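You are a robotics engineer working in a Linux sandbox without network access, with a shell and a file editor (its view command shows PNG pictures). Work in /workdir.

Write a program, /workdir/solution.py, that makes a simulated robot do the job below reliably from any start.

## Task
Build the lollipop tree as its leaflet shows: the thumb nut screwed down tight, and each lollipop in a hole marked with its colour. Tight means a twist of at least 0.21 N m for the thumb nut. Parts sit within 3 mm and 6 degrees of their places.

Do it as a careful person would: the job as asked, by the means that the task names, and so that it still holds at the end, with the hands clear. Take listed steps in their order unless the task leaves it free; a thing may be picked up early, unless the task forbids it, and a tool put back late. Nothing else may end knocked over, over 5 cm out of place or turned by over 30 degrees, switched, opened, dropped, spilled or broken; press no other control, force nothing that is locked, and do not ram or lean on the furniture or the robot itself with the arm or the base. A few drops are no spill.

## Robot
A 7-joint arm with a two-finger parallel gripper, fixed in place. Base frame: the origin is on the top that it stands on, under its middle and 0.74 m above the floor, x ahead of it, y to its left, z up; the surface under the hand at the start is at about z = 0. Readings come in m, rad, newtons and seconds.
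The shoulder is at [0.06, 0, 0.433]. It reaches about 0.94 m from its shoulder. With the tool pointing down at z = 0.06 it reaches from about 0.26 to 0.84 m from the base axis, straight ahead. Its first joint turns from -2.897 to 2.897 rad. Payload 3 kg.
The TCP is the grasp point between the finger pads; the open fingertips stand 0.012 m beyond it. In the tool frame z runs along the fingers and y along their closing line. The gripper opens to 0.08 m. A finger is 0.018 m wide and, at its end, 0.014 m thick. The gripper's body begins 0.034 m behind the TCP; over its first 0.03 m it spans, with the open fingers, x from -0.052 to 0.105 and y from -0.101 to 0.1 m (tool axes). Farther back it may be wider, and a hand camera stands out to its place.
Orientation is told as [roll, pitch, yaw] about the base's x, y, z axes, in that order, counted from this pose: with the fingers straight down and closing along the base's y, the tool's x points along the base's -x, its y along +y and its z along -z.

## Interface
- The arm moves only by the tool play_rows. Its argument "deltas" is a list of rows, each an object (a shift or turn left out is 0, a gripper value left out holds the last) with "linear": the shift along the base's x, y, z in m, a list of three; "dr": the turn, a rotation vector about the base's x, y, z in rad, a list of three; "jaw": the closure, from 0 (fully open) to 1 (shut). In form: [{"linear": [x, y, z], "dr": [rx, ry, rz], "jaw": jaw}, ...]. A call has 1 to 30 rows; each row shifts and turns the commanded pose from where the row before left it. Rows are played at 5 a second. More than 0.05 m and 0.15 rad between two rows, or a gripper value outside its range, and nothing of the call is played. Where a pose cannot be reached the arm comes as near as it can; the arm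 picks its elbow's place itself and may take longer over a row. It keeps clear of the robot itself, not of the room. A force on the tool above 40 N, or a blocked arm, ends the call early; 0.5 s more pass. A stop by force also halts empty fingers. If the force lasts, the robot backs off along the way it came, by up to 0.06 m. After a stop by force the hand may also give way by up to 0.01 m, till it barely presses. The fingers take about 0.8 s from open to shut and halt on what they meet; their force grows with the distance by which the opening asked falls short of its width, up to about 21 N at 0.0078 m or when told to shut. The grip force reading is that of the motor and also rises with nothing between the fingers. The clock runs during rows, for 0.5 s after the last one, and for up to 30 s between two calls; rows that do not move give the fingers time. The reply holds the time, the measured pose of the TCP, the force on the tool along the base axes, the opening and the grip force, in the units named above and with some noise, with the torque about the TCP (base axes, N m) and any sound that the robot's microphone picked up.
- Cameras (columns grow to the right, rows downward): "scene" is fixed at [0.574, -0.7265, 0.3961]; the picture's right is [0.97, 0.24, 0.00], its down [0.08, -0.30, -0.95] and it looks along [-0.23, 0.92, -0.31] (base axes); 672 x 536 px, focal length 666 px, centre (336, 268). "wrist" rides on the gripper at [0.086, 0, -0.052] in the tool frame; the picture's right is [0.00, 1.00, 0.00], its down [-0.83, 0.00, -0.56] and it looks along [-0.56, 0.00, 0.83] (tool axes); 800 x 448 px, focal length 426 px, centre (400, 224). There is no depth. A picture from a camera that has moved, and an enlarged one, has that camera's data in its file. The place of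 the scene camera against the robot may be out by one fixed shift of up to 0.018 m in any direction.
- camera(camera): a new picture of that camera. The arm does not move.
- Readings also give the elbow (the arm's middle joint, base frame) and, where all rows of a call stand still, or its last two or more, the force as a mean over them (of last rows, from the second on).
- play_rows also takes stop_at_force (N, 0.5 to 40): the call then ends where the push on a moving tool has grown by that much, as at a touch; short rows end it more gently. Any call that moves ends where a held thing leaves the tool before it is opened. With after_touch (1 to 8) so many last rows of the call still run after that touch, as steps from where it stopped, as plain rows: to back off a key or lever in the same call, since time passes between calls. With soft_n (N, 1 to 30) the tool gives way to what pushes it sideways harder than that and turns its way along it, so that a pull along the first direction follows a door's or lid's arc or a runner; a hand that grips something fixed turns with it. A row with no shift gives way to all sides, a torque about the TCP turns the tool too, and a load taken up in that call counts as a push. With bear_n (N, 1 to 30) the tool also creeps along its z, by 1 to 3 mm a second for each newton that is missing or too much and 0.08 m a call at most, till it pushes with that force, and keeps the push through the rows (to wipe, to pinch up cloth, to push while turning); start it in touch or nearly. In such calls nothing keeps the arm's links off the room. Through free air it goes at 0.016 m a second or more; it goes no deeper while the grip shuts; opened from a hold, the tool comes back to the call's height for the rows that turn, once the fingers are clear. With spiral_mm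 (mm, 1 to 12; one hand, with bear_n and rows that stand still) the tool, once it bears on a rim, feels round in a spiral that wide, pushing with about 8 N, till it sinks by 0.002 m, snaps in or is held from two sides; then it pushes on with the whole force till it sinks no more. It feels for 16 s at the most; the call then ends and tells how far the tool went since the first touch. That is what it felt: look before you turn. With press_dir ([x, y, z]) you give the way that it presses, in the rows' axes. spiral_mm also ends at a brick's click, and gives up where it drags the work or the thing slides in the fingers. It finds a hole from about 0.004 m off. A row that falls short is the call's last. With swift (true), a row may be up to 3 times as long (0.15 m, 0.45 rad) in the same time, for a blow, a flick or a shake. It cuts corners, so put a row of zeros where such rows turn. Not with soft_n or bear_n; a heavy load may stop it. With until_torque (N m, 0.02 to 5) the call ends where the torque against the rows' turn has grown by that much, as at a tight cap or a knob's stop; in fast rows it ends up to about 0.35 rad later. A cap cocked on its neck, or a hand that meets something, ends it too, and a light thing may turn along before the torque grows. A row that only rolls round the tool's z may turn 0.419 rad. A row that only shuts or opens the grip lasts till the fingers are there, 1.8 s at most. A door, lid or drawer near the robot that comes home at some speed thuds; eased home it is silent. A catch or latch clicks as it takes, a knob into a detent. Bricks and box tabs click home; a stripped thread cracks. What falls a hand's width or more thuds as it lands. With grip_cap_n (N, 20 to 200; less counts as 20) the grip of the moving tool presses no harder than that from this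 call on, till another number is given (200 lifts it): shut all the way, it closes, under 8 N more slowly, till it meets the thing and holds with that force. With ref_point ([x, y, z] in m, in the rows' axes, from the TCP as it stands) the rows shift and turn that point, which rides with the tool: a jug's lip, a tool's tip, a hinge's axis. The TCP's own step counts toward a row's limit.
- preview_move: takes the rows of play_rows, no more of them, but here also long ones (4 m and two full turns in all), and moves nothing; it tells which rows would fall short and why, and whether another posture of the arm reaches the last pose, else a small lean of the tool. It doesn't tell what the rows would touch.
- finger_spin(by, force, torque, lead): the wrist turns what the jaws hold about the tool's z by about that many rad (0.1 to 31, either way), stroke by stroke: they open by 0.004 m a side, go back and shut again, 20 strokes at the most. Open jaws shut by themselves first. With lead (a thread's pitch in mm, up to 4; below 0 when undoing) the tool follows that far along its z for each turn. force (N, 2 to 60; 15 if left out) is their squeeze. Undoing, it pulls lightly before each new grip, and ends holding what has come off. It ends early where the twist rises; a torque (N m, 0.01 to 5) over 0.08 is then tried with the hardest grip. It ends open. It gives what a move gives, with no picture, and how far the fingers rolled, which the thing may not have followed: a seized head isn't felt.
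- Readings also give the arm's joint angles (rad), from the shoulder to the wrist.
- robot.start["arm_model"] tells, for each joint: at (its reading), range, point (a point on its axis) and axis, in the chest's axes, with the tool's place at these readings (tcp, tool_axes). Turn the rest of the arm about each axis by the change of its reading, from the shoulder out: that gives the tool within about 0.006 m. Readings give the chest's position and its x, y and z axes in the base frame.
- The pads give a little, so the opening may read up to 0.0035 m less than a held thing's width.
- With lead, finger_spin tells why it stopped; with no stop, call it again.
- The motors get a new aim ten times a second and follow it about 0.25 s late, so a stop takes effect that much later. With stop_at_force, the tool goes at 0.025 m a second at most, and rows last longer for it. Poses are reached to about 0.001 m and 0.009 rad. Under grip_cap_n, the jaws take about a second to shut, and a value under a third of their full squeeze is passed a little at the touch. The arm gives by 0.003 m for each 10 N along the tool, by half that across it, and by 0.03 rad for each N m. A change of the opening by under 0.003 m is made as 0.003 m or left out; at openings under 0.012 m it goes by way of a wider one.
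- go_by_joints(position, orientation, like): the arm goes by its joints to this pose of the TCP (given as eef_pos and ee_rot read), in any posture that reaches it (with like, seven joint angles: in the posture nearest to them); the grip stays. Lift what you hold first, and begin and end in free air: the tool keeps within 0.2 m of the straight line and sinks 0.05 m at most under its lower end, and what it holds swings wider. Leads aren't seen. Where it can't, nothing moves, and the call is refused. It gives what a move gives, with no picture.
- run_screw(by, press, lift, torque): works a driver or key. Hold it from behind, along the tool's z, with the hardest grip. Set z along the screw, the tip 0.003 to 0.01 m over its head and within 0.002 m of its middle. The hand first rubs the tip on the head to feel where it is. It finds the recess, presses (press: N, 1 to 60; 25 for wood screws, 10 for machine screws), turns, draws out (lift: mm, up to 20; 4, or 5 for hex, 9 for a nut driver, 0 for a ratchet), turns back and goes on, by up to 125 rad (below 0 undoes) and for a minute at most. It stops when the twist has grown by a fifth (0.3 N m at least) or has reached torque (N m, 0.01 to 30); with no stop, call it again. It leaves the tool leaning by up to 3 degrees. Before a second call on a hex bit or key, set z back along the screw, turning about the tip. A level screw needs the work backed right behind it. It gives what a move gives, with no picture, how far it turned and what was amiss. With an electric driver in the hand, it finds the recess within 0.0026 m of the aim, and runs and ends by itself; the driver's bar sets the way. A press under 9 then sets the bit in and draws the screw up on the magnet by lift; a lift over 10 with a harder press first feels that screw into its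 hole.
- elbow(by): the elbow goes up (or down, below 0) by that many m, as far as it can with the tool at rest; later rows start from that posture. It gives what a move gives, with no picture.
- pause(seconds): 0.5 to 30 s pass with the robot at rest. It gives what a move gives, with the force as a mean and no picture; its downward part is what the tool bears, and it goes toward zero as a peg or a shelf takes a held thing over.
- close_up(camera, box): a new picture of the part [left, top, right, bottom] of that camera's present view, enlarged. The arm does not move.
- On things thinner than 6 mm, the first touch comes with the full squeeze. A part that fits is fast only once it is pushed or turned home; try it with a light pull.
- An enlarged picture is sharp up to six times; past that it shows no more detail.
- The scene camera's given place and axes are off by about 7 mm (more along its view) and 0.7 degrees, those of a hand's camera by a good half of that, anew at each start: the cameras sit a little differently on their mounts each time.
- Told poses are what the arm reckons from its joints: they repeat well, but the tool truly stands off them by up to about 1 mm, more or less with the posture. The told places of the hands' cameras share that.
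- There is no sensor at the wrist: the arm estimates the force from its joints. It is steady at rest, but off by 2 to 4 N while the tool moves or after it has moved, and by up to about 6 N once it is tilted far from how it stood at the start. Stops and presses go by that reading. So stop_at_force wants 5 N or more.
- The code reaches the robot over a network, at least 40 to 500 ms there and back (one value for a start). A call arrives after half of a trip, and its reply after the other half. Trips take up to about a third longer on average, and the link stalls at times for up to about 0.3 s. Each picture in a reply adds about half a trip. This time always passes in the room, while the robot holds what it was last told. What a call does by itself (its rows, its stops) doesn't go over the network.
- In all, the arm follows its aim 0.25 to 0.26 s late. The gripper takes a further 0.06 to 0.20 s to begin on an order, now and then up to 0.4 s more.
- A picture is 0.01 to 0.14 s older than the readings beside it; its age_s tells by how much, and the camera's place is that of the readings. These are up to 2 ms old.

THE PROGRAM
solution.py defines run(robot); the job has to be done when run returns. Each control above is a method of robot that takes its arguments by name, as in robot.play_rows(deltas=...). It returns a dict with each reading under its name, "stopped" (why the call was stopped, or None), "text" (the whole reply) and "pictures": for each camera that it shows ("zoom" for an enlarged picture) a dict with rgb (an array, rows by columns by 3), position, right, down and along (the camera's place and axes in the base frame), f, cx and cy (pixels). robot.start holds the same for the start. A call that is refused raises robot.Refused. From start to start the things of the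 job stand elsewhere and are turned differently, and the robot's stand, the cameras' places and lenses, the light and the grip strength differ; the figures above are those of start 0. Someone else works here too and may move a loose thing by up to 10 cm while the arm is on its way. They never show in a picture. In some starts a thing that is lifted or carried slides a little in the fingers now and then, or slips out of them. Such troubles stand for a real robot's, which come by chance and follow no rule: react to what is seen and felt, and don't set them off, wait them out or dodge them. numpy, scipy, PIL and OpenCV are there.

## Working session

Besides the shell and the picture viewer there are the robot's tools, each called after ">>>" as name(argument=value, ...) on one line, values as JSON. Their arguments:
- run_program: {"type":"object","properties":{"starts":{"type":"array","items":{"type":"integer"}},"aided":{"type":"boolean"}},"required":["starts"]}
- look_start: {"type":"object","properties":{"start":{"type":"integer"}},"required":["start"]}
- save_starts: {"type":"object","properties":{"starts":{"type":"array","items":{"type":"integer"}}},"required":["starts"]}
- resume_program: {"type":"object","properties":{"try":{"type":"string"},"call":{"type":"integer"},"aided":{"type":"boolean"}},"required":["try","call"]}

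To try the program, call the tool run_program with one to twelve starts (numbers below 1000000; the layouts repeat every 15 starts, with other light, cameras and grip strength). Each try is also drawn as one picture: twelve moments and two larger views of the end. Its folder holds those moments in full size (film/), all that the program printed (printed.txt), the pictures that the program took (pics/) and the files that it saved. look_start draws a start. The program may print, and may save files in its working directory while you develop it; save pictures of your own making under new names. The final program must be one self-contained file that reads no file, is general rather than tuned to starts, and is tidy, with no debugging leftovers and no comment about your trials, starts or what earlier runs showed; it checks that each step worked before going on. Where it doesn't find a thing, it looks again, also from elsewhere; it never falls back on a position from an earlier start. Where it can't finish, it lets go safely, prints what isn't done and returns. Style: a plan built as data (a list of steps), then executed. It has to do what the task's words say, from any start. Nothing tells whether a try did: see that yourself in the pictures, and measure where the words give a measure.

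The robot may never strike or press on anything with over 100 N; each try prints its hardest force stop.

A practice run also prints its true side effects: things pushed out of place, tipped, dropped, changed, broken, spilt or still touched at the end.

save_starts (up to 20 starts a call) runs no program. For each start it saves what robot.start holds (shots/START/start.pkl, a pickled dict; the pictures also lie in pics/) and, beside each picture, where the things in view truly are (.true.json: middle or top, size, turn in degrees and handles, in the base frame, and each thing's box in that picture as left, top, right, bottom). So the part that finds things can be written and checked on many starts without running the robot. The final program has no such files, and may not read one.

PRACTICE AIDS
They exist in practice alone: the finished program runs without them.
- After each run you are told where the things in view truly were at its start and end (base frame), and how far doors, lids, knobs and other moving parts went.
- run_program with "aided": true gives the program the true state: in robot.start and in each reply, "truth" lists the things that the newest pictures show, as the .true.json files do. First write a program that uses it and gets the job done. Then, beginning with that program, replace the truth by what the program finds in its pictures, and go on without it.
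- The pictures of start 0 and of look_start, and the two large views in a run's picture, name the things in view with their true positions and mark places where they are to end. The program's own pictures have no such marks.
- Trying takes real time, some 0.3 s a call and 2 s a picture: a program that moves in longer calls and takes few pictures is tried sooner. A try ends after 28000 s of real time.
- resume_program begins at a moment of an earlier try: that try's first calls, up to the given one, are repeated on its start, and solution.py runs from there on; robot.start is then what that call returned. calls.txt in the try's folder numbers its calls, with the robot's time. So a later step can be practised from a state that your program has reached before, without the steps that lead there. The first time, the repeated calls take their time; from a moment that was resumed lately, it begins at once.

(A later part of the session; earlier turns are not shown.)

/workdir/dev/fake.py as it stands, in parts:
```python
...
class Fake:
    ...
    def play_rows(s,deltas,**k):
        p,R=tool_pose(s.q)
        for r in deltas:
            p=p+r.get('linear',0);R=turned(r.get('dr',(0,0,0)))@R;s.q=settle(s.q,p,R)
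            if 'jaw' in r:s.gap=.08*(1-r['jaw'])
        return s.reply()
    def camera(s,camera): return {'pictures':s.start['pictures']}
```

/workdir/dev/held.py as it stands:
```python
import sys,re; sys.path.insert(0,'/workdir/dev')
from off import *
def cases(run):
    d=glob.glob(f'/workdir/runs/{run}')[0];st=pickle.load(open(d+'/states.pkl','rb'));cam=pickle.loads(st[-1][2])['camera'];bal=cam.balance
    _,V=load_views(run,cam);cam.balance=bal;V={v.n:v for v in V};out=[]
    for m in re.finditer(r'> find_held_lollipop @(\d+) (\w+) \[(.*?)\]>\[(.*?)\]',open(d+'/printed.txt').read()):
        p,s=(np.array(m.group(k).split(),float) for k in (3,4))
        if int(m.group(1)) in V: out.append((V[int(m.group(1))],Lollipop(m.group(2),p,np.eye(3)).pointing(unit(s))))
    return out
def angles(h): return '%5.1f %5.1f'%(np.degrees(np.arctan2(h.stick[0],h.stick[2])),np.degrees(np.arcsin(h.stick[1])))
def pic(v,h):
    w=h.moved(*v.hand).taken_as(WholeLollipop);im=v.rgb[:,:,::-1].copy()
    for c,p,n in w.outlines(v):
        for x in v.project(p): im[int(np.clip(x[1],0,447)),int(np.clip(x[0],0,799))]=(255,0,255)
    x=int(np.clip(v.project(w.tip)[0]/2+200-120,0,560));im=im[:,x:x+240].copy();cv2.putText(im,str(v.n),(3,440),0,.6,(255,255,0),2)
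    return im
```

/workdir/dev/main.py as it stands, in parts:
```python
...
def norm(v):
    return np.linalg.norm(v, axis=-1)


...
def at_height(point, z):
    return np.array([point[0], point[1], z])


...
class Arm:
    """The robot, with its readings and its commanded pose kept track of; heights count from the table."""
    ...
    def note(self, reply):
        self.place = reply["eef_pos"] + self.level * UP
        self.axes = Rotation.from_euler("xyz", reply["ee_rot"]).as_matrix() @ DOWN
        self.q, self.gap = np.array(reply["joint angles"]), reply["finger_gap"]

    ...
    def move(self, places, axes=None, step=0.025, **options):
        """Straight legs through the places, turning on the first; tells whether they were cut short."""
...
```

```bash
cd /workdir; cat dev/tips.py dev/off.py; grep -n -B3 -A1 '^< press_down' runs/016_start{16,20}/printed.txt runs/014*/printed.txt | grep '< press_down' | awk '{printf "%s ",$3} END{print ""}'
```

```text
import sys; sys.path.insert(0,'/workdir/dev')
from held import *
import main as M
C=[c for r in sys.argv[1:] for c in cases(r)];ims=[]
for v,h in C:
    try: g=find_held_lollipop([v],h)
    except Trouble as t: print(v.n,t);g=h
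    f=g.moved(*v.hand);p=v.project(f.tip)
    x,y=np.meshgrid(np.arange(-20,20,.4),np.arange(-20,30,.4));im=np.uint8(np.clip(lookup(v.rgb,p+np.stack([x,y],-1))[:,:,::-1]*1.2,0,255))
    e=f.taken_as(WholeLollipop).outlines(v)[-1][1][-6:]
    for q in (v.project(e)-p+20)/.4: cv2.circle(im,(int(q[0]),int(q[1])),1,(255,0,255),-1)
    cv2.putText(im,'%d %.2f'%(v.n,M.DEBUG[-1] if hasattr(M,'DEBUG') else 0),(3,120),0,.45,(255,255,0),1);cv2.putText(im,angles(g),(0,12),0,.42,(255,0,0),1);ims.append(im)
sheet(ims,13)
import sys; sys.path.insert(0,'/workdir/dev')
from main import *
import pickle,glob,time
np.set_printoptions(precision=4,suppress=True,linewidth=200)
def load_views(run,cam=None):
    L=pickle.load(open(glob.glob(f'/workdir/runs/{run}')[0]+'/log.pkl','rb'));V=[];P=[]
    for i,e in enumerate(L):
        n,k,r=e[:3]
        if not isinstance(r,dict):continue
        if 'eef_pos' in r: st=r
        elif len(e)>3: st=e[3]
        for c,p in (r.get('pictures') or {}).items():
            if c=='wrist' or (c=='zoom' and k.get('camera')=='wrist'):
                hand=np.array(st['eef_pos']),Rotation.from_euler('xyz',st['ee_rot']).as_matrix()@DOWN
                cam=cam or Camera(p,*hand)
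                v=View(cam,p,hand,st['finger_gap']);v.kind=c;v.truth=r.get('truth');v.n=i;v.q=np.array(st['joint angles']);V.append(v);P.append(p)
    cam.balance_on(V[1:6])
    return cam,V
def draw(v,pts,col=(255,0,255),im=None,r=1):
    im=v.rgb[:,:,::-1].copy() if im is None else im
    for p in v.project(np.reshape(pts,(-1,3))):
        if abs(p).max()<5000: cv2.circle(im,(int(p[0]*16-8),int(p[1]*16-8)),r*16,col,-1,cv2.LINE_AA,4)
    return im
def sheet(ims,cols,out='/workdir/dev/t.png',scale=1):
    ims=[cv2.resize(i,None,fx=scale,fy=scale,interpolation=cv2.INTER_AREA) for i in ims]
    ims+= [ims[0]*0]*(-len(ims)%cols)
    cv2.imwrite(out,np.vstack([np.hstack(ims[i:i+cols]) for i in range(0,len(ims),cols)]))
def survey(s): return load_views(f'01[12]_start{s}')
def truths(V):
    T={}
    for v in V:
        for t in v.truth or []: T[(t['name'],tuple(t['centre']))]=t
    return list(T.values())
-0.0004 -0.0013 0.0071 -0.0016 -0.0026 0.0165 -0.0026 -0.0016 -0.0014 -0.002 -0.002 -0.0011 0.0145 -0.0021 -0.0022 -0.001 -0.0015 0.001 0.0004 0.0076 0.0144 0.0134 0.0153 0.0154 0.0158 0.0155 0.0144 0.0153 -0.0021 0.0161 -0.0029 0.0163 -0.0018 -0.001 -0.0017 -0.001 -0.0012 -0.0016 -0.0013 -0.0015 -0.0008 -0.0009 -0.0003 -0.0012 0.0127 -0.0012 -0.0024 -0.0003 -0.0019 -0.0016 -0.0006 0.0158 0.0154 0.0153 -0.0023 -0.0013 -0.0021 -0.0008 -0.0012 
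```

```bash
cd /workdir; cat > solution.py <<'E'
import sys; sys.path.insert(0,'/workdir/dev')
from main import *
np.set_printoptions(precision=4,suppress=True)
def run(robot):
    arm=Arm(robot);p0=arm.place.copy();d=np.array([.5,-.87,0]);l=np.array([.87,.5,0])
    def goto(p):
        for _ in range(4):
            if norm(p-arm.place)<.0004: break
            arm.move(arm.aim[0]+p-arm.place,step=.004)
    def probe(a,b,force):
        goto(at_height(arm.place,p0[2]+.001));goto(p0+(a*d+b*l)/1000);s=arm.place-p0
        r=robot.play_rows(deltas=[{'linear':[0,0,-.002]}]*12,stop_at_force=force);arm.note(r);arm.aim=arm.place,arm.axes
        e=arm.place-p0;print(force,'from %.1f %.1f'%(s@d*1e3,s@l*1e3),'to %.1f %.1f z %.1f'%(e@d*1e3,e@l*1e3,e[2]*1e3),r['ft_force'],r['finger_gap'])
    probe(0,0,6);probe(0,0,12)
    for b in (1,2,3,4,-1,-2): probe(0,b,12)
    for a in (1.5,-1.5,3,-3): probe(a,1,12)
    robot.camera(camera='wrist')
E
```

```text
(no output)
```

>>> resume_program(try="016_start20", call=146)

```text
start 20: the program ran to its end; ended at 518 s after 91 calls; force stops 0; side effects: lol green is still touched; picture: runs/019_start20/film.png
truly, at the start (base frame, m): lollipop tree foot middle [0.455, 0.004, 0.079], turned 127.0 degrees; large tier middle [0.246, 0.094, 0.03], turned -33.0 degrees; small tier middle [0.468, -0.397, 0.025], turned -68.0 degrees; red lollipop middle [0.869, -0.178, 0.008], turned -26.0 degrees; yellow lollipop middle [0.539, 0.083, 0.008], turned -64.0 degrees; red lollipop middle [0.649, -0.034, 0.008], turned 47.0 degrees; yellow lollipop middle [0.354, -0.241, 0.008], turned -53.0 degrees; red lollipop middle [0.311, -0.127, 0.008], turned -120.0 degrees; yellow lollipop middle [0.802, -0.264,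 0.008], turned 10.0 degrees; red lollipop middle [0.183, 0.355, 0.008], turned 176.0 degrees; yellow lollipop middle [0.503, -0.098, 0.008], turned 65.0 degrees; green lollipop middle [0.794, -0.168, 0.008], turned -44.0 degrees; green lollipop middle [0.581, -0.337, 0.008], turned -84.0 degrees; green lollipop middle [0.726, -0.098, 0.009], turned 12.0 degrees; green lollipop middle [0.377, 0.358, 0.009], turned -106.0 degrees; thumb nut middle [0.495, -0.265, 0.013], turned 17.0 degrees
truly, at the end (base frame, m): lollipop tree foot middle [0.455, 0.004, 0.079], turned 127.0 degrees; large tier middle [0.455, 0.004, 0.065], turned -143.0 degrees; small tier middle [0.455, 0.004, 0.12], turned -143.0 degrees; red lollipop middle [0.869, -0.178, 0.008], turned -26.0 degrees; yellow lollipop middle [0.346, -0.325, 0.008], turned -32.0 degrees; red lollipop middle [0.649, -0.034, 0.008], turned 47.0 degrees; yellow lollipop middle [0.354, -0.241, 0.008], turned -53.0 degrees; red lollipop middle [0.311, -0.127, 0.008], turned -120.0 degrees; yellow lollipop middle [0.802, -0.264, 0.008], turned 10.0 degrees; red lollipop middle [0.183, 0.355, 0.008], turned 176.0 degrees; yellow lollipop middle [0.611, -0.483, 0.008], turned 62.0 degrees; green lollipop middle [0.794, -0.168, 0.008], turned -44.0 degrees; green lollipop middle [0.417, 0.012, 0.145], turned 112.0 degrees; green lollipop middle [0.726, -0.098, 0.009], turned 12.0 degrees; green lollipop middle [0.377, 0.358, 0.009], turned -106.0 degrees; thumb nut middle [0.455, 0.004, 0.158], turned 53.0 degrees
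6 from -0.2 0.0 to 0.1 -0.5 z -5.2 [-2.1, 0.6, -0.6] 0.0249
12 from -0.1 0.2 to 0.4 -0.3 z -5.5 [-0.9, 0.8, -0.3] 0.0249
12 from 0.1 0.9 to 0.1 0.9 z -5.4 [-4.6, -1.1, -0.5] 0.0249
12 from 0.5 2.0 to 0.2 1.9 z -5.6 [-5.4, -1.0, -0.2] 0.0249
12 from 0.1 3.0 to 0.1 2.8 z -5.3 [-4.7, -2.6, 0.2] 0.0249
12 from 0.1 4.1 to 0.3 4.3 z -5.4 [-2.8, 0.9, 0.3] 0.0249
12 from -0.4 -1.3 to 0.1 -1.9 z -4.9 [0.9, 3.4, -0.8] 0.0249
12 from 0.2 -1.9 to 1.2 -2.1 z -5.1 [0.3, 2.1, -1.3] 0.0249
12 from 1.8 0.6 to 1.7 1.1 z -5.0 [-3.7, -0.8, 0.2] 0.0249
12 from -1.4 1.2 to -1.8 1.0 z -5.2 [-2.3, 0.0, 0.3] 0.0249
12 from 3.0 1.4 to 3.3 1.0 z -4.9 [-1.1, 1.2, -1.3] 0.0249
12 from -3.0 0.9 to -3.0 0.8 z -5.2 [-2.3, 1.5, -0.1] 0.0249
```

```bash
cd /workdir; ls; ls dev runs; wc -l src/*; cat src/a_head.py src/b_arm.py
```

```text
dev
pics
runs
shots
solution.py
src
start0
dev:
__pycache__
at.sh
bench0.pkl
bench1.pkl
bench10.pkl
bench11.pkl
bench12.pkl
bench13.pkl
bench14.pkl
bench2.pkl
bench3.pkl
bench4.pkl
bench5.pkl
bench6.pkl
bench7.pkl
bench8.pkl
bench9.pkl
build.sh
col.py
dbg.py
ev.sh
fake.py
feas.py
feas2.py
g1.py
g2.py
h.py
held.py
kin.py
kin0.py
m1.py
m2.py
m3.py
m4.py
m5.py
m_scene0.png
m_scene1.png
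m_scene2.png
m_wrist0.png
m_wrist1.png
m_wrist2.png
main.py
maps.png
maps.py
mont.py
off.py
ov.py
own.py
pr.sh
sc0.npy
sim.py
sub.py
t.png
t2.png
t3.png
tile.py
tips.py
trace_.py
vis.py
why.py
world0.pkl
world1.pkl
world10.pkl
world11.pkl
world12.pkl
world13.pkl
world14.pkl
world2.pkl
world3.pkl
world4.pkl
world5.pkl
world6.pkl
world7.pkl
world8.pkl
world9.pkl
wrapper.py

runs:
002_start1
003_start0
004_start0
005_start8
006_start8
007_start8
008_start8
009_start8
010_start0
010_start1
010_start2
010_start3
010_start4
010_start5
010_start6
010_start7
011_start0
011_start1
011_start2
011_start3
011_start4
011_start5
011_start6
011_start7
012_start10
012_start11
012_start12
012_start13
012_start14
012_start8
012_start9
013_start0
013_start14
013_start9
014_start8
015_start8
016_start16
016_start20
016_start24
017_start24
018_start24
019_start20
   125 src/a_head.py
   383 src/b_arm.py
    80 src/c_robot.py
   209 src/d_sight.py
   299 src/e_things.py
   302 src/f_find.py
   163 src/g_bench.py
   370 src/h_plan.py
   170 src/i_hand.py
   255 src/j_steps.py
  2356 total
"""Builds the lollipop tree: two tiers on the post, the thumb nut, then twelve lollipops."""
from collections import Counter
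from contextlib import suppress
from dataclasses import dataclass, field, replace
from functools import lru_cache, partial
from itertools import islice, product
from typing import Callable

import cv2
import numpy as np
from scipy.spatial.transform import Rotation

UP = np.array([0.0, 0.0, 1.0])
rad = np.radians


class Trouble(Exception):
    """An attempt did not work out."""


class NoWay(Trouble):
    """No free way was found for a move, so it was not begun."""


# ---------------------------------------------------------------- the kit (metres)

FOOT_RADIUS, FOOT_THICKNESS, COLLAR_RADIUS, COLLAR_TOP = 0.066, 0.016, 0.022, 0.035
POST_SIDE, POST_SHOULDER, STUD_TOP = 0.014, 0.141, 0.158
DISC_THICKNESS, MARK_RADIUS, SINK_RADIUS = 0.0195, 0.010, 0.004
NUT_RADIUS, NUT_HEIGHT, NUT_SEAT, THREAD_PITCH_MM = 0.016, 0.0245, 0.145, 1.25
HEAD_RADIUS, BELT_RADIUS, STICK_RADIUS, STICK_REACH = 0.0127, 0.0134, 0.0019, 0.0805
HEAD_HEIGHT, HOLE_DEPTH, TWIST = 0.0129, 0.015, ((0.003, 0.0175), (0.0062, 0.0255))
BLOCK_LENGTH, BLOCK_HEIGHT, BLOCK_WIDTHS = 0.22, 0.028, {"wide block": 0.11, "long block": 0.055}
SHEET_WIDTH, SHEET_LENGTH, SHEET_SLOPE, SHEET_DEPTH = 0.42, 0.297, rad(62), 0.195
BENCH_SIDE = 0.58
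SHEET_ROWS, SHEET_COLUMNS = (0.0, 0.008, 0.094, 0.181, 0.268, 0.297), (-0.21, -0.2, -0.067, 0.067, 0.2, 0.21)


@dataclass(frozen=True)
class TierKind:
    radius: float
    height: float
    hub: float
    ring: float
    seat: float
    marks: tuple  # colour and angle from a flat of the square bore


LOLLIPOP_COLOURS = ("green", "red", "yellow")
TIERS = {
    "large tier": TierKind(0.09, 0.06, 0.017, 0.077, 0.035,
                           tuple(("yellow" if k % 2 else "red", k * np.pi / 4) for k in range(8))),
    "small tier": TierKind(0.05, 0.05, 0.016, 0.038, 0.095,
                           tuple(("green", k * np.pi / 4) for k in (1, 3, 5, 7))),
}


# ---------------------------------------------------------------- small geometry

def norm(v):
    return np.linalg.norm(v, axis=-1)


def unit(v):
    return v / norm(v)[..., None]


def heading(angle):
    return np.stack([np.cos(angle), np.sin(angle), np.zeros_like(angle)], -1)


def bearing(v):
    return np.arctan2(v[..., 1], v[..., 0])


def wrap(angle, period=2 * np.pi):
    return (angle + period / 2) % period - period / 2


def at_height(point, z):
    return np.array([point[0], point[1], z])


def turn_about(axis, angle):
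    angle = np.asarray(angle, float)
    i, j = (axis + 1) % 3, (axis + 2) % 3
    matrix = np.zeros(angle.shape + (3, 3))
    matrix[..., axis, axis] = 1
    matrix[..., i, i] = matrix[..., j, j] = np.cos(angle)
    matrix[..., j, i] = np.sin(angle)
    matrix[..., i, j] = -matrix[..., j, i]
    return matrix


def rx(angle):
    return turn_about(0, angle)


def ry(angle):
    return turn_about(1, angle)


def rz(angle):
    return turn_about(2, angle)


def turned(vector):
    return Rotation.from_rotvec(vector).as_matrix()


def turn_between(start, end):
    return Rotation.from_matrix(end @ np.swapaxes(start, -1, -2)).as_rotvec()


def swing(a, b):
    """The least rotation that takes unit vector a to unit vector b."""
    axis = np.cross(a, b)
    return turned(axis / np.maximum(norm(axis), 1e-9)[..., None]
                  * np.arctan2(norm(axis), (a * b).sum(-1))[..., None])


def grid(*axes):
    return [a.ravel() for a in np.meshgrid(*axes, indexing="ij")]


# ---------------------------------------------------------------- the arm's kinematics

DOWN = np.diag([-1.0, 1.0, -1.0])
SHOULDER = np.array([0.06, 0.0, 0.433])
UPPER_ARM, FOREARM, ELBOW_OFFSET, WRIST_OFFSET, TOOL_LENGTH = 0.316, 0.384, 0.0825, 0.088, 0.207
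LINKS = ((0, 0, 0), (0, 0, -1), (0, UPPER_ARM, 1), (ELBOW_OFFSET, 0, 1),
         (-ELBOW_OFFSET, FOREARM, -1), (0, 0, 1), (WRIST_OFFSET, 0, 1))
JOINT_SIGN = np.array([1, 1, 1, -1, 1, -1, 1.0])
JOINT_ZERO = np.array([0, 0, 0, 0, 0, np.pi, np.pi / 4])
JOINT_LOW = np.array([-2.862, -1.727, -2.862, 0.5, -2.862, -0.575, -3.647])
JOINT_HIGH = np.array([2.862, 1.727, 2.862, 3.036, 2.862, 3.124, 2.076])
FLANGE_TURN = 0.75 * np.pi
DRAWN_IN = np.array([-0.3, 0.0, 2.5, 0.0, 0.94])  # joints 2 to 6 with the hand high and near, pointing down


def link_frames(q):
    """Place and axes of the seven links and of the tool, for any number of postures."""
    angles = np.asarray(q, float) * JOINT_SIGN + JOINT_ZERO
    axes = np.broadcast_to(np.eye(3), angles.shape[:-1] + (3, 3))
    place, frames = SHOULDER, []
    for k, (across, along, twist) in enumerate(LINKS):
        place = place + across * axes[..., 0]
        axes = axes @ rx(twist * np.pi / 2)
        place = place + along * axes[..., 2]
        axes = axes @ rz(angles[..., k])
        frames.append((place, axes))
    return frames + [(place + TOOL_LENGTH * axes[..., 2], axes @ rz(FLANGE_TURN))]


def tool_pose(q):
    return link_frames(q)[-1]


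def joint_room(q):
    return np.minimum(q - JOINT_LOW, JOINT_HIGH - q).min(-1)


def inverse_kinematics(places, axes, samples=48):
    """Postures that reach the tool poses, over a sweep of the last joint, and whose pose each is."""
    last = np.linspace(JOINT_LOW[6] + 0.08, JOINT_HIGH[6] - 0.08, samples) + JOINT_ZERO[6]
    owner, t7 = grid(np.arange(len(places)), last)
    link6 = axes[owner] @ rz(-FLANGE_TURN - t7) @ rx(-np.pi / 2)
    to_shoulder = SHOULDER - places[owner] + TOOL_LENGTH * axes[owner, :, 2] + WRIST_OFFSET * link6[..., 0]
    upper, fore = np.hypot(ELBOW_OFFSET, UPPER_ARM), np.hypot(ELBOW_OFFSET, FOREARM)
    cosine = (upper ** 2 + fore ** 2 - norm(to_shoulder) ** 2) / (2 * upper * fore)
    t4 = (np.arccos(np.clip(cosine, -1, 1)) + np.arctan2(-UPPER_ARM, -ELBOW_OFFSET)
          - np.arctan2(FOREARM, -ELBOW_OFFSET))
    x4 = ELBOW_OFFSET * (1 - np.cos(t4)) - UPPER_ARM * np.sin(t4)
    y4 = ELBOW_OFFSET * np.sin(t4) - UPPER_ARM * np.cos(t4) - FOREARM
    v6 = np.einsum("nji,nj->ni", link6, to_shoulder)
    keep = (np.abs(cosine) < 1) & (np.abs(v6[:, 2]) < np.abs(x4))
    owner, t7, link6, t4, x4, y4, v6 = (a[keep] for a in (owner, t7, link6, t4, x4, y4, v6))
    first, found = np.arcsin(v6[:, 2] / x4), []
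    for t5 in (first, wrap(np.pi - first)):
        t6 = (np.arctan2(y4, x4 * np.cos(t5)) - bearing(v6) + 1) % (2 * np.pi) - 1
        link3 = link6 @ rz(-t6) @ ry(-t5) @ rz(-t4) @ rx(-np.pi / 2)
        t1, t2 = bearing(link3[:, :, 2]), np.arccos(np.clip(link3[:, 2, 2], -1, 1))
        t3 = np.arctan2(link3[:, 2, 1], -link3[:, 2, 0])
        for shoulder in ((t1, t2, t3), (wrap(t1 + np.pi), -t2, wrap(t3 + np.pi))):
            found.append(np.stack([*shoulder, t4, t5, t6, t7], -1))
    q = (np.concatenate(found) - JOINT_ZERO) * JOINT_SIGN
    keep = joint_room(q) > 0.01
    return q[keep], np.tile(owner, 4)[keep]


def settle(q, place, axes):
    """The posture near q that reaches a nearby tool pose, as the arm would track it, or None."""
    q = np.array(q, float)
    for _ in range(12):
        frames = link_frames(q)
        error = np.concatenate([place - frames[-1][0], 0.3 * turn_between(frames[-1][1], axes)])
        if norm(error) < 1e-4:
            return q
        spins = np.array([f[1][:, 2] for f in frames[:7]]) * JOINT_SIGN[:, None]
        levers = frames[-1][0] - np.array([f[0] for f in frames[:7]])
        jacobian = np.hstack([np.cross(spins, levers), 0.3 * spins]).T
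        jacobian[:, np.minimum(q - JOINT_LOW, JOINT_HIGH - q) < 0.005] *= 0.05
        step = jacobian.T @ np.linalg.solve(jacobian @ jacobian.T + 1e-5 * np.eye(6), error)
        q = np.clip(q + step / max(1.0, np.abs(step).max() / 0.3), JOINT_LOW, JOINT_HIGH)
    return None


def track(q, places, axes):
    """Postures along straight tool moves through the places, or None where the arm cannot follow."""
    postures, here = [np.array(q, float)], tool_pose(q)[0]
    for there in places:
        for place in np.linspace(here, there, int(norm(there - here) / 0.012) + 2)[1:]:
            q = settle(postures[-1], place, axes)
            if q is None or np.abs(q - postures[-1]).max() > 0.25:
                return None
            postures.append(q)
        here = there
    return np.array(postures)


def awkwardness(q):
    """A cost that grows near joint limits, with a stretched or swung-out elbow and a flipped wrist."""
    room = np.minimum(q - JOINT_LOW, JOINT_HIGH - q)
    return ((np.maximum(0, 1 - room / 0.3) ** 2).sum(-1) + 0.12 * q[..., 2] ** 2 + 0.04 * q[..., 4] ** 2
            + np.maximum(0, 0.9 - q[..., 3]) + np.maximum(0, -0.5 - q[..., 1]))


# ---------------------------------------------------------------- shapes and clearances

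def span(x, y, z, axes=np.eye(3)):
    """A box from its extents: middle, half sizes and axes."""
    extents = np.array([x, y, z], float)
    return extents.mean(1), np.abs(extents[:, 1] - extents[:, 0]) / 2, axes


def placed(box, place, axes):
    return place + axes @ box[0], box[1], axes @ box[2]


def box_edges(box, step):
    middle, half, axes = box
    points = [np.insert(np.array(corner, float), k, t)
              for k in range(3) for corner in product((-1, 1), repeat=2)
              for t in np.linspace(-1, 1, int(2 * half[k] / step) + 2)]
    return middle + (np.unique(points, axis=0) * half) @ axes.T


def balls_at(points, radius):
    points = np.reshape(points, (-1, 3))
    return np.column_stack([points, np.broadcast_to(radius, len(points))])


def box_distance(points, box):
    """Signed distance to a box; points are columns."""
    middle, half, axes = (np.float32(a) for a in box)
    over = np.abs(axes.T @ points - (middle @ axes)[:, None]) - half[:, None]
    return np.sqrt((np.maximum(over, 0) ** 2).sum(0)) + np.minimum(over.max(0), 0)


def drum_distance(points, drum):
    """Signed distance to an upright cylinder; points are columns."""
    x, y, radius, bottom, top = np.float32(drum)
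    side = np.sqrt((points[0] - x) ** 2 + (points[1] - y) ** 2) - radius
    end = np.abs(points[2] - (bottom + top) / 2) - (top - bottom) / 2
    return np.sqrt(np.maximum(side, 0) ** 2 + np.maximum(end, 0) ** 2) + np.minimum(np.maximum(side, end), 0)


def columns(points):
    return np.ascontiguousarray(np.reshape(points, (-1, 3)).T, np.float32)


def carried(places, axes, points):
    """Points given in a frame, for each of that frame's poses."""
    return places[..., None, :] + points @ np.swapaxes(axes, -1, -2)


@dataclass
class Shape:
    """Bulky parts as boxes and upright cylinders; thin parts and edges as balls."""
    boxes: list = field(default_factory=list)
    drums: list = field(default_factory=list)
    balls: np.ndarray = field(default_factory=lambda: np.zeros((0, 4)))

    def __add__(self, other):
        return Shape(self.boxes + other.boxes, self.drums + other.drums, np.vstack([self.balls, other.balls]))

    @staticmethod
    def edged(*boxes):
        return Shape(list(boxes), balls=balls_at(np.vstack([box_edges(box, 0.012) for box in boxes]), 0.0))

    def around(self, point, reach, lowest=0.0):
        """The parts within reach of a point, without the balls below a height."""
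        column = columns(point)
        return Shape([b for b in self.boxes if box_distance(column, b)[0] < reach],
                     [d for d in self.drums if drum_distance(column, d)[0] < reach],
                     self.balls[(norm(self.balls[:, :3] - point) < reach) & (self.balls[:, 2] >= lowest)])

    def solid_distance(self, points):
        column = columns(points)
        least = np.ones(column.shape[1], np.float32)
        for box in self.boxes:
            least = np.minimum(least, box_distance(column, box))
        for drum in self.drums:
            least = np.minimum(least, drum_distance(column, drum))
        return least.reshape(np.shape(points)[:-1])

    def hides(self, eyes, points):
        """Whether a bulky part stands between eyes and points."""
        shares = np.linspace(0, 1, 40)[1:, None] ** 1.5
        lines = points[..., None, :] + shares * (eyes - points)[..., None, :]
        return (self.solid_distance(lines) < 0).any(-1)

    def distance(self, points):
        least = self.solid_distance(points)
        if len(self.balls):
            column, middles = columns(points), np.float32(self.balls[:, :3])
            squares = (middles ** 2).sum(1)[:, None] - 2 * middles @ column + (column ** 2).sum(0)
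            gaps = np.sqrt(np.maximum(squares, 0)) - np.float32(self.balls[:, 3:])
            least = np.minimum(least, gaps.min(0).reshape(least.shape))
        return least


HAND_BOXES = (
    span((-0.021, 0.021), (-0.102, 0.102), (-0.05, -0.034)),
    span((-0.027, 0.027), (-0.103, 0.103), (-0.07, -0.05)),
    span((-0.032, 0.032), (-0.103, 0.103), (-0.106, -0.07)),
    span((-0.033, 0.033), (-0.092, 0.102), (-0.145, -0.106)),
    span((-0.052, -0.02), (-0.016, 0.016), (-0.081, -0.044)),
    span((0.03, 0.08), (-0.005, 0.005), (-0.096, -0.074)),
    span((0.078, 0.104), (-0.013, 0.013), (-0.078, -0.052), ry(rad(-34.2))),
)
HAND_POINTS = np.vstack([box_edges(box, 0.035) for box in HAND_BOXES])
HAND_MARGIN, ARM_MARGIN = 0.002, 0.012
FINGER_REACH = 0.012
LINK_BALLS = {
    2: np.array([(0, 0, -0.1, 0.06), (0.08, 0.06, 0, 0.058), (0.08, 0.02, 0, 0.058)]),
    3: np.array([(0, 0, 0.02, 0.058), (0, 0, 0.06, 0.058), (-0.08, 0.095, 0, 0.06)]),
    4: np.array([(0, 0, -0.22, 0.06), (0, 0.04, -0.18, 0.052), (0, 0.08, -0.13, 0.036),
                 (0, 0.085, -0.08, 0.036), (0, 0.055, 0, 0.058), (0, 0.08, 0, 0.055)]),
    5: np.array([(0, 0, 0, 0.058), (0.044, 0, 0, 0.056), (0.088, 0.035, 0, 0.054), (0.088, -0.015, 0, 0.054)]),
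    6: np.array([(0, 0, 0.075, 0.048)]),
}
PLATE = span((-0.197, 0.148), (-0.131, 0.214), (0.064, 0.1))
PLATE_RIM = box_edges(PLATE, 0.012)
STAND = Shape([PLATE, span((-0.095, 0.07), (-0.098, 0.096), (0.1, 0.125))],
              [(0, 0, 0.125, 0, 0.064), (0.06, 0, 0.076, 0.1, 0.17), (0.0, 0, 0.09, 0.1, 0.19),
               (0.06, 0, 0.066, 0.17, 0.24), (0.06, 0, 0.06, 0.24, 0.433)],
              balls_at(PLATE_RIM[PLATE_RIM[:, 0] > -0.1], 0.0))
POLE = Shape(drums=[(-0.162, 0.169, 0.045, 0.1, 1.6)])


@lru_cache(64)
def finger_boxes(gap):
    return [box for side in (1, -1) for box in (
        span((-0.009, 0.009), (side * gap / 2, side * (gap / 2 + 0.0145)), (-0.012, FINGER_REACH)),
        span((-0.0105, 0.0105), (side * (gap / 2 + 0.005), side * (gap / 2 + 0.026)), (-0.034, -0.014)))]


@lru_cache(64)
def finger_points(gap):
    return np.vstack([box_edges(box, 0.013) for box in finger_boxes(gap)])


def hand_height(places, axes, gap):
    """Least height of the hand over the table, for many tool poses."""
    body, fingers = ((axes[:, 2] @ points.T).min(1) for points in (HAND_POINTS, finger_points(gap)))
    return places[:, 2] + np.minimum(body - HAND_MARGIN, fingers)


def hand_clearance(room, places, axes, gap):
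    """Least distance of the hand from the room, for many tool poses."""
    if len(places) > 500:
        return np.concatenate([hand_clearance(room, places[k:k + 500], axes[k:k + 500], gap)
                               for k in range(0, len(places), 500)])
    least = np.ones(len(places))
    local = (room.balls[:, :3] - places[:, None]) @ axes
    for boxes, points, margin in ((HAND_BOXES, HAND_POINTS, HAND_MARGIN), (finger_boxes(gap), finger_points(gap), 0.0)):
        gaps = room.solid_distance(carried(places, axes, points)).min(1)
        if len(room.balls):
            gaps = np.minimum(gaps, (Shape(list(boxes)).solid_distance(local) - room.balls[:, 3]).min(1))
        least = np.minimum(least, gaps - margin)
    return least


def load_clearance(room, places, axes, load):
    """Distance from the room and the table of each ball that the hand carries (given in the tool's frame)."""
    middles = carried(places, axes, load[:, :3])
    return np.minimum(room.distance(middles), middles[..., 2]) - load[:, 3]


def arm_clearance(room, q):
    """Least distance of the arm's links from the room, and of its wrist and hand from its own body."""
    frames = link_frames(q)
    middles = np.concatenate([carried(*frames[k], b[:, :3]) for k, b in LINK_BALLS.items()], 1)
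    radii = np.concatenate([b[:, 3] for b in LINK_BALLS.values()])
    gaps = np.minimum((room + POLE).distance(middles), middles[..., 2]) - radii - ARM_MARGIN
    outer = len(LINK_BALLS[2]) + len(LINK_BALLS[3])
    points = np.concatenate([middles[:, outer:], carried(*frames[-1], HAND_POINTS[::3])], 1)
    sizes = np.concatenate([radii[outer:], np.full(len(HAND_POINTS[::3]), 0.006)])
    own, offsets = STAND.solid_distance(points), points - SHOULDER
    for link, low, high in ((1, -0.07, 0.07), (2, 0.0, 0.15)):
        axis = frames[link][1][:, None, :, 2]
        along = np.clip((offsets * axis).sum(-1), low, high)
        own = np.minimum(own, norm(offsets - along[..., None] * axis) - 0.06)
    return gaps.min(1), (own - sizes).min(1)


def clearance(room, q, gap, load=None):
    """Least distance of the whole arm, and its load, from everything."""
    places, axes = tool_pose(q)
    gaps, own = arm_clearance(room, q)
    room = room + STAND + POLE
    found = [gaps, 3 * own, hand_clearance(room, places, axes, gap), hand_height(places, axes, gap)]
    return np.min(found + ([] if load is None else [load_clearance(room, places, axes, load).min(1)]), 0)


def best_postures(room, places, axes, near=None):
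    """For each tool pose the handiest clear posture and its cost (infinite where there is none)."""
    q, owner = inverse_kinematics(places, axes, 48 if len(places) > 50 else 96)
    best, costs = np.zeros((len(places), 7)), np.full(len(places), np.inf)
    cost = awkwardness(q) + (0 if near is None else 0.12 * np.abs(q - near).max(1))
    order = np.lexsort((cost, owner))
    rank = np.arange(len(order)) - np.searchsorted(owner[order], owner[order])
    for low, high in ((0, 4), (4, 16), (16, 200)):
        batch = order[(rank >= low) & (rank < high) & np.isinf(costs[owner[order]])]
        if len(batch):
            gaps, own = arm_clearance(room, q[batch])
            total = cost[batch] + np.maximum(0, 1 - gaps / 0.03) ** 2 + 2 * np.maximum(0, 1 - own / 0.03) ** 2
            for k in np.flatnonzero((gaps > 0) & (own > 0.003)):
                if total[k] < costs[owner[batch[k]]]:
                    costs[owner[batch[k]]], best[owner[batch[k]]] = total[k], q[batch[k]]
    return best, costs


def find_route(room, start, goal, gap, load=None):
    """Postures between which straight joint moves stay clear, the goal last; None if there are none."""
    ends = np.array([start, goal])
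    end_room = np.minimum(clearance(room, ends, gap, load), 0.025) - 0.002

    def clear(a, b):
        q = np.linspace(a, b, int(np.abs(b - a).max() / 0.035) + 3)
        places = tool_pose(q)[0]
        if (places[:, 2].min() < places[[0, -1], 2].min() - 0.03
                or norm(places - np.linspace(places[0], places[-1], len(q))).max() > 0.15):
            if np.abs(b - a).max() < 0.4:
                return None
            halves = clear(a, (a + b) / 2), clear((a + b) / 2, b)
            return None if None in halves else halves[0] + [(a + b) / 2] + halves[1]
        from_ends = np.abs(q[:, None] - ends).max(-1)
        needed = np.minimum(0.025, (end_room + 0.04 * np.maximum(0, from_ends - 0.1)).min(1))
        for part in (slice(3, None, 6), slice(None)):
            if len(q[part]) and (clearance(room, q[part], gap, load) < needed[part]).any():
                return None
        return []

    direct = clear(start, goal)
    if direct is not None:
        return direct + [goal]
    rng, nodes = np.random.default_rng(0), [start, goal]
    for q in ends:
        place, axes = tool_pose(q)
        for rise in (0.06, 0.14, 0.24):
            path = track(q, [place + rise * UP], axes)
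            nodes += [] if path is None else [path[-1]]
        nearby = np.clip(q + rng.normal(0, 0.18, (80, 7)), JOINT_LOW + 0.05, JOINT_HIGH - 0.05)
        nodes += list(nearby[np.argsort(-clearance(room, nearby, gap, load))[:6]])
    blocked, edges = {(0, 1)}, {}
    for spread in (0.0, 0.15, 0.3, 0.6):
        shares = np.clip(rng.uniform(-0.2, 1.2, (120, 2)), 0, 1)[:, [0, 0, 0, 0, 1, 1, 1]]
        trial = start + shares * (goal - start)
        trial[:, 1:6] += rng.uniform(0, 1, (len(trial), 2))[:, [0, 0, 0, 1, 1]] * (DRAWN_IN - trial[:, 1:6])
        trial = np.clip(trial + rng.normal(0, spread, trial.shape), JOINT_LOW + 0.1, JOINT_HIGH - 0.1)
        trial = trial[(tool_pose(trial)[0][:, 2] > 0.2) & (trial[:, 1] > -0.7)]
        nodes += list(trial[clearance(room, trial, gap, load) > 0.04][:25])
        steps = np.array(nodes)[:, None] - np.array(nodes)
        lengths = np.abs(steps).max(-1) + 0.2 * norm(steps) + 0.5
        for _ in range(120):
            for i, j in blocked:
                lengths[i, j] = lengths[j, i] = np.inf
            chain = shortest_chain(lengths)
            if chain is None:
                break
            for i, j in zip(chain, chain[1:]):
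                if (i, j) not in edges:
                    edges[i, j] = clear(nodes[i], nodes[j])
                if edges[i, j] is None:
                    blocked.add((i, j))
                    break
            else:
                return [q for i, j in zip(chain, chain[1:]) for q in edges[i, j] + [nodes[j]]]
    return None


def shortest_chain(lengths):
    """The cheapest chain of nodes from node 0 to node 1."""
    cost, before = lengths[0].copy(), np.zeros(len(lengths), int)
    for _ in range(5):
        through = cost[:, None] + lengths
        better = through.min(0) < cost
        cost[better], before[better] = through.min(0)[better], through.argmin(0)[better]
    if np.isinf(cost[1]):
        return None
    chain = [1]
    while chain[0] != 0:
        chain.insert(0, before[chain[0]])
    return chain
```

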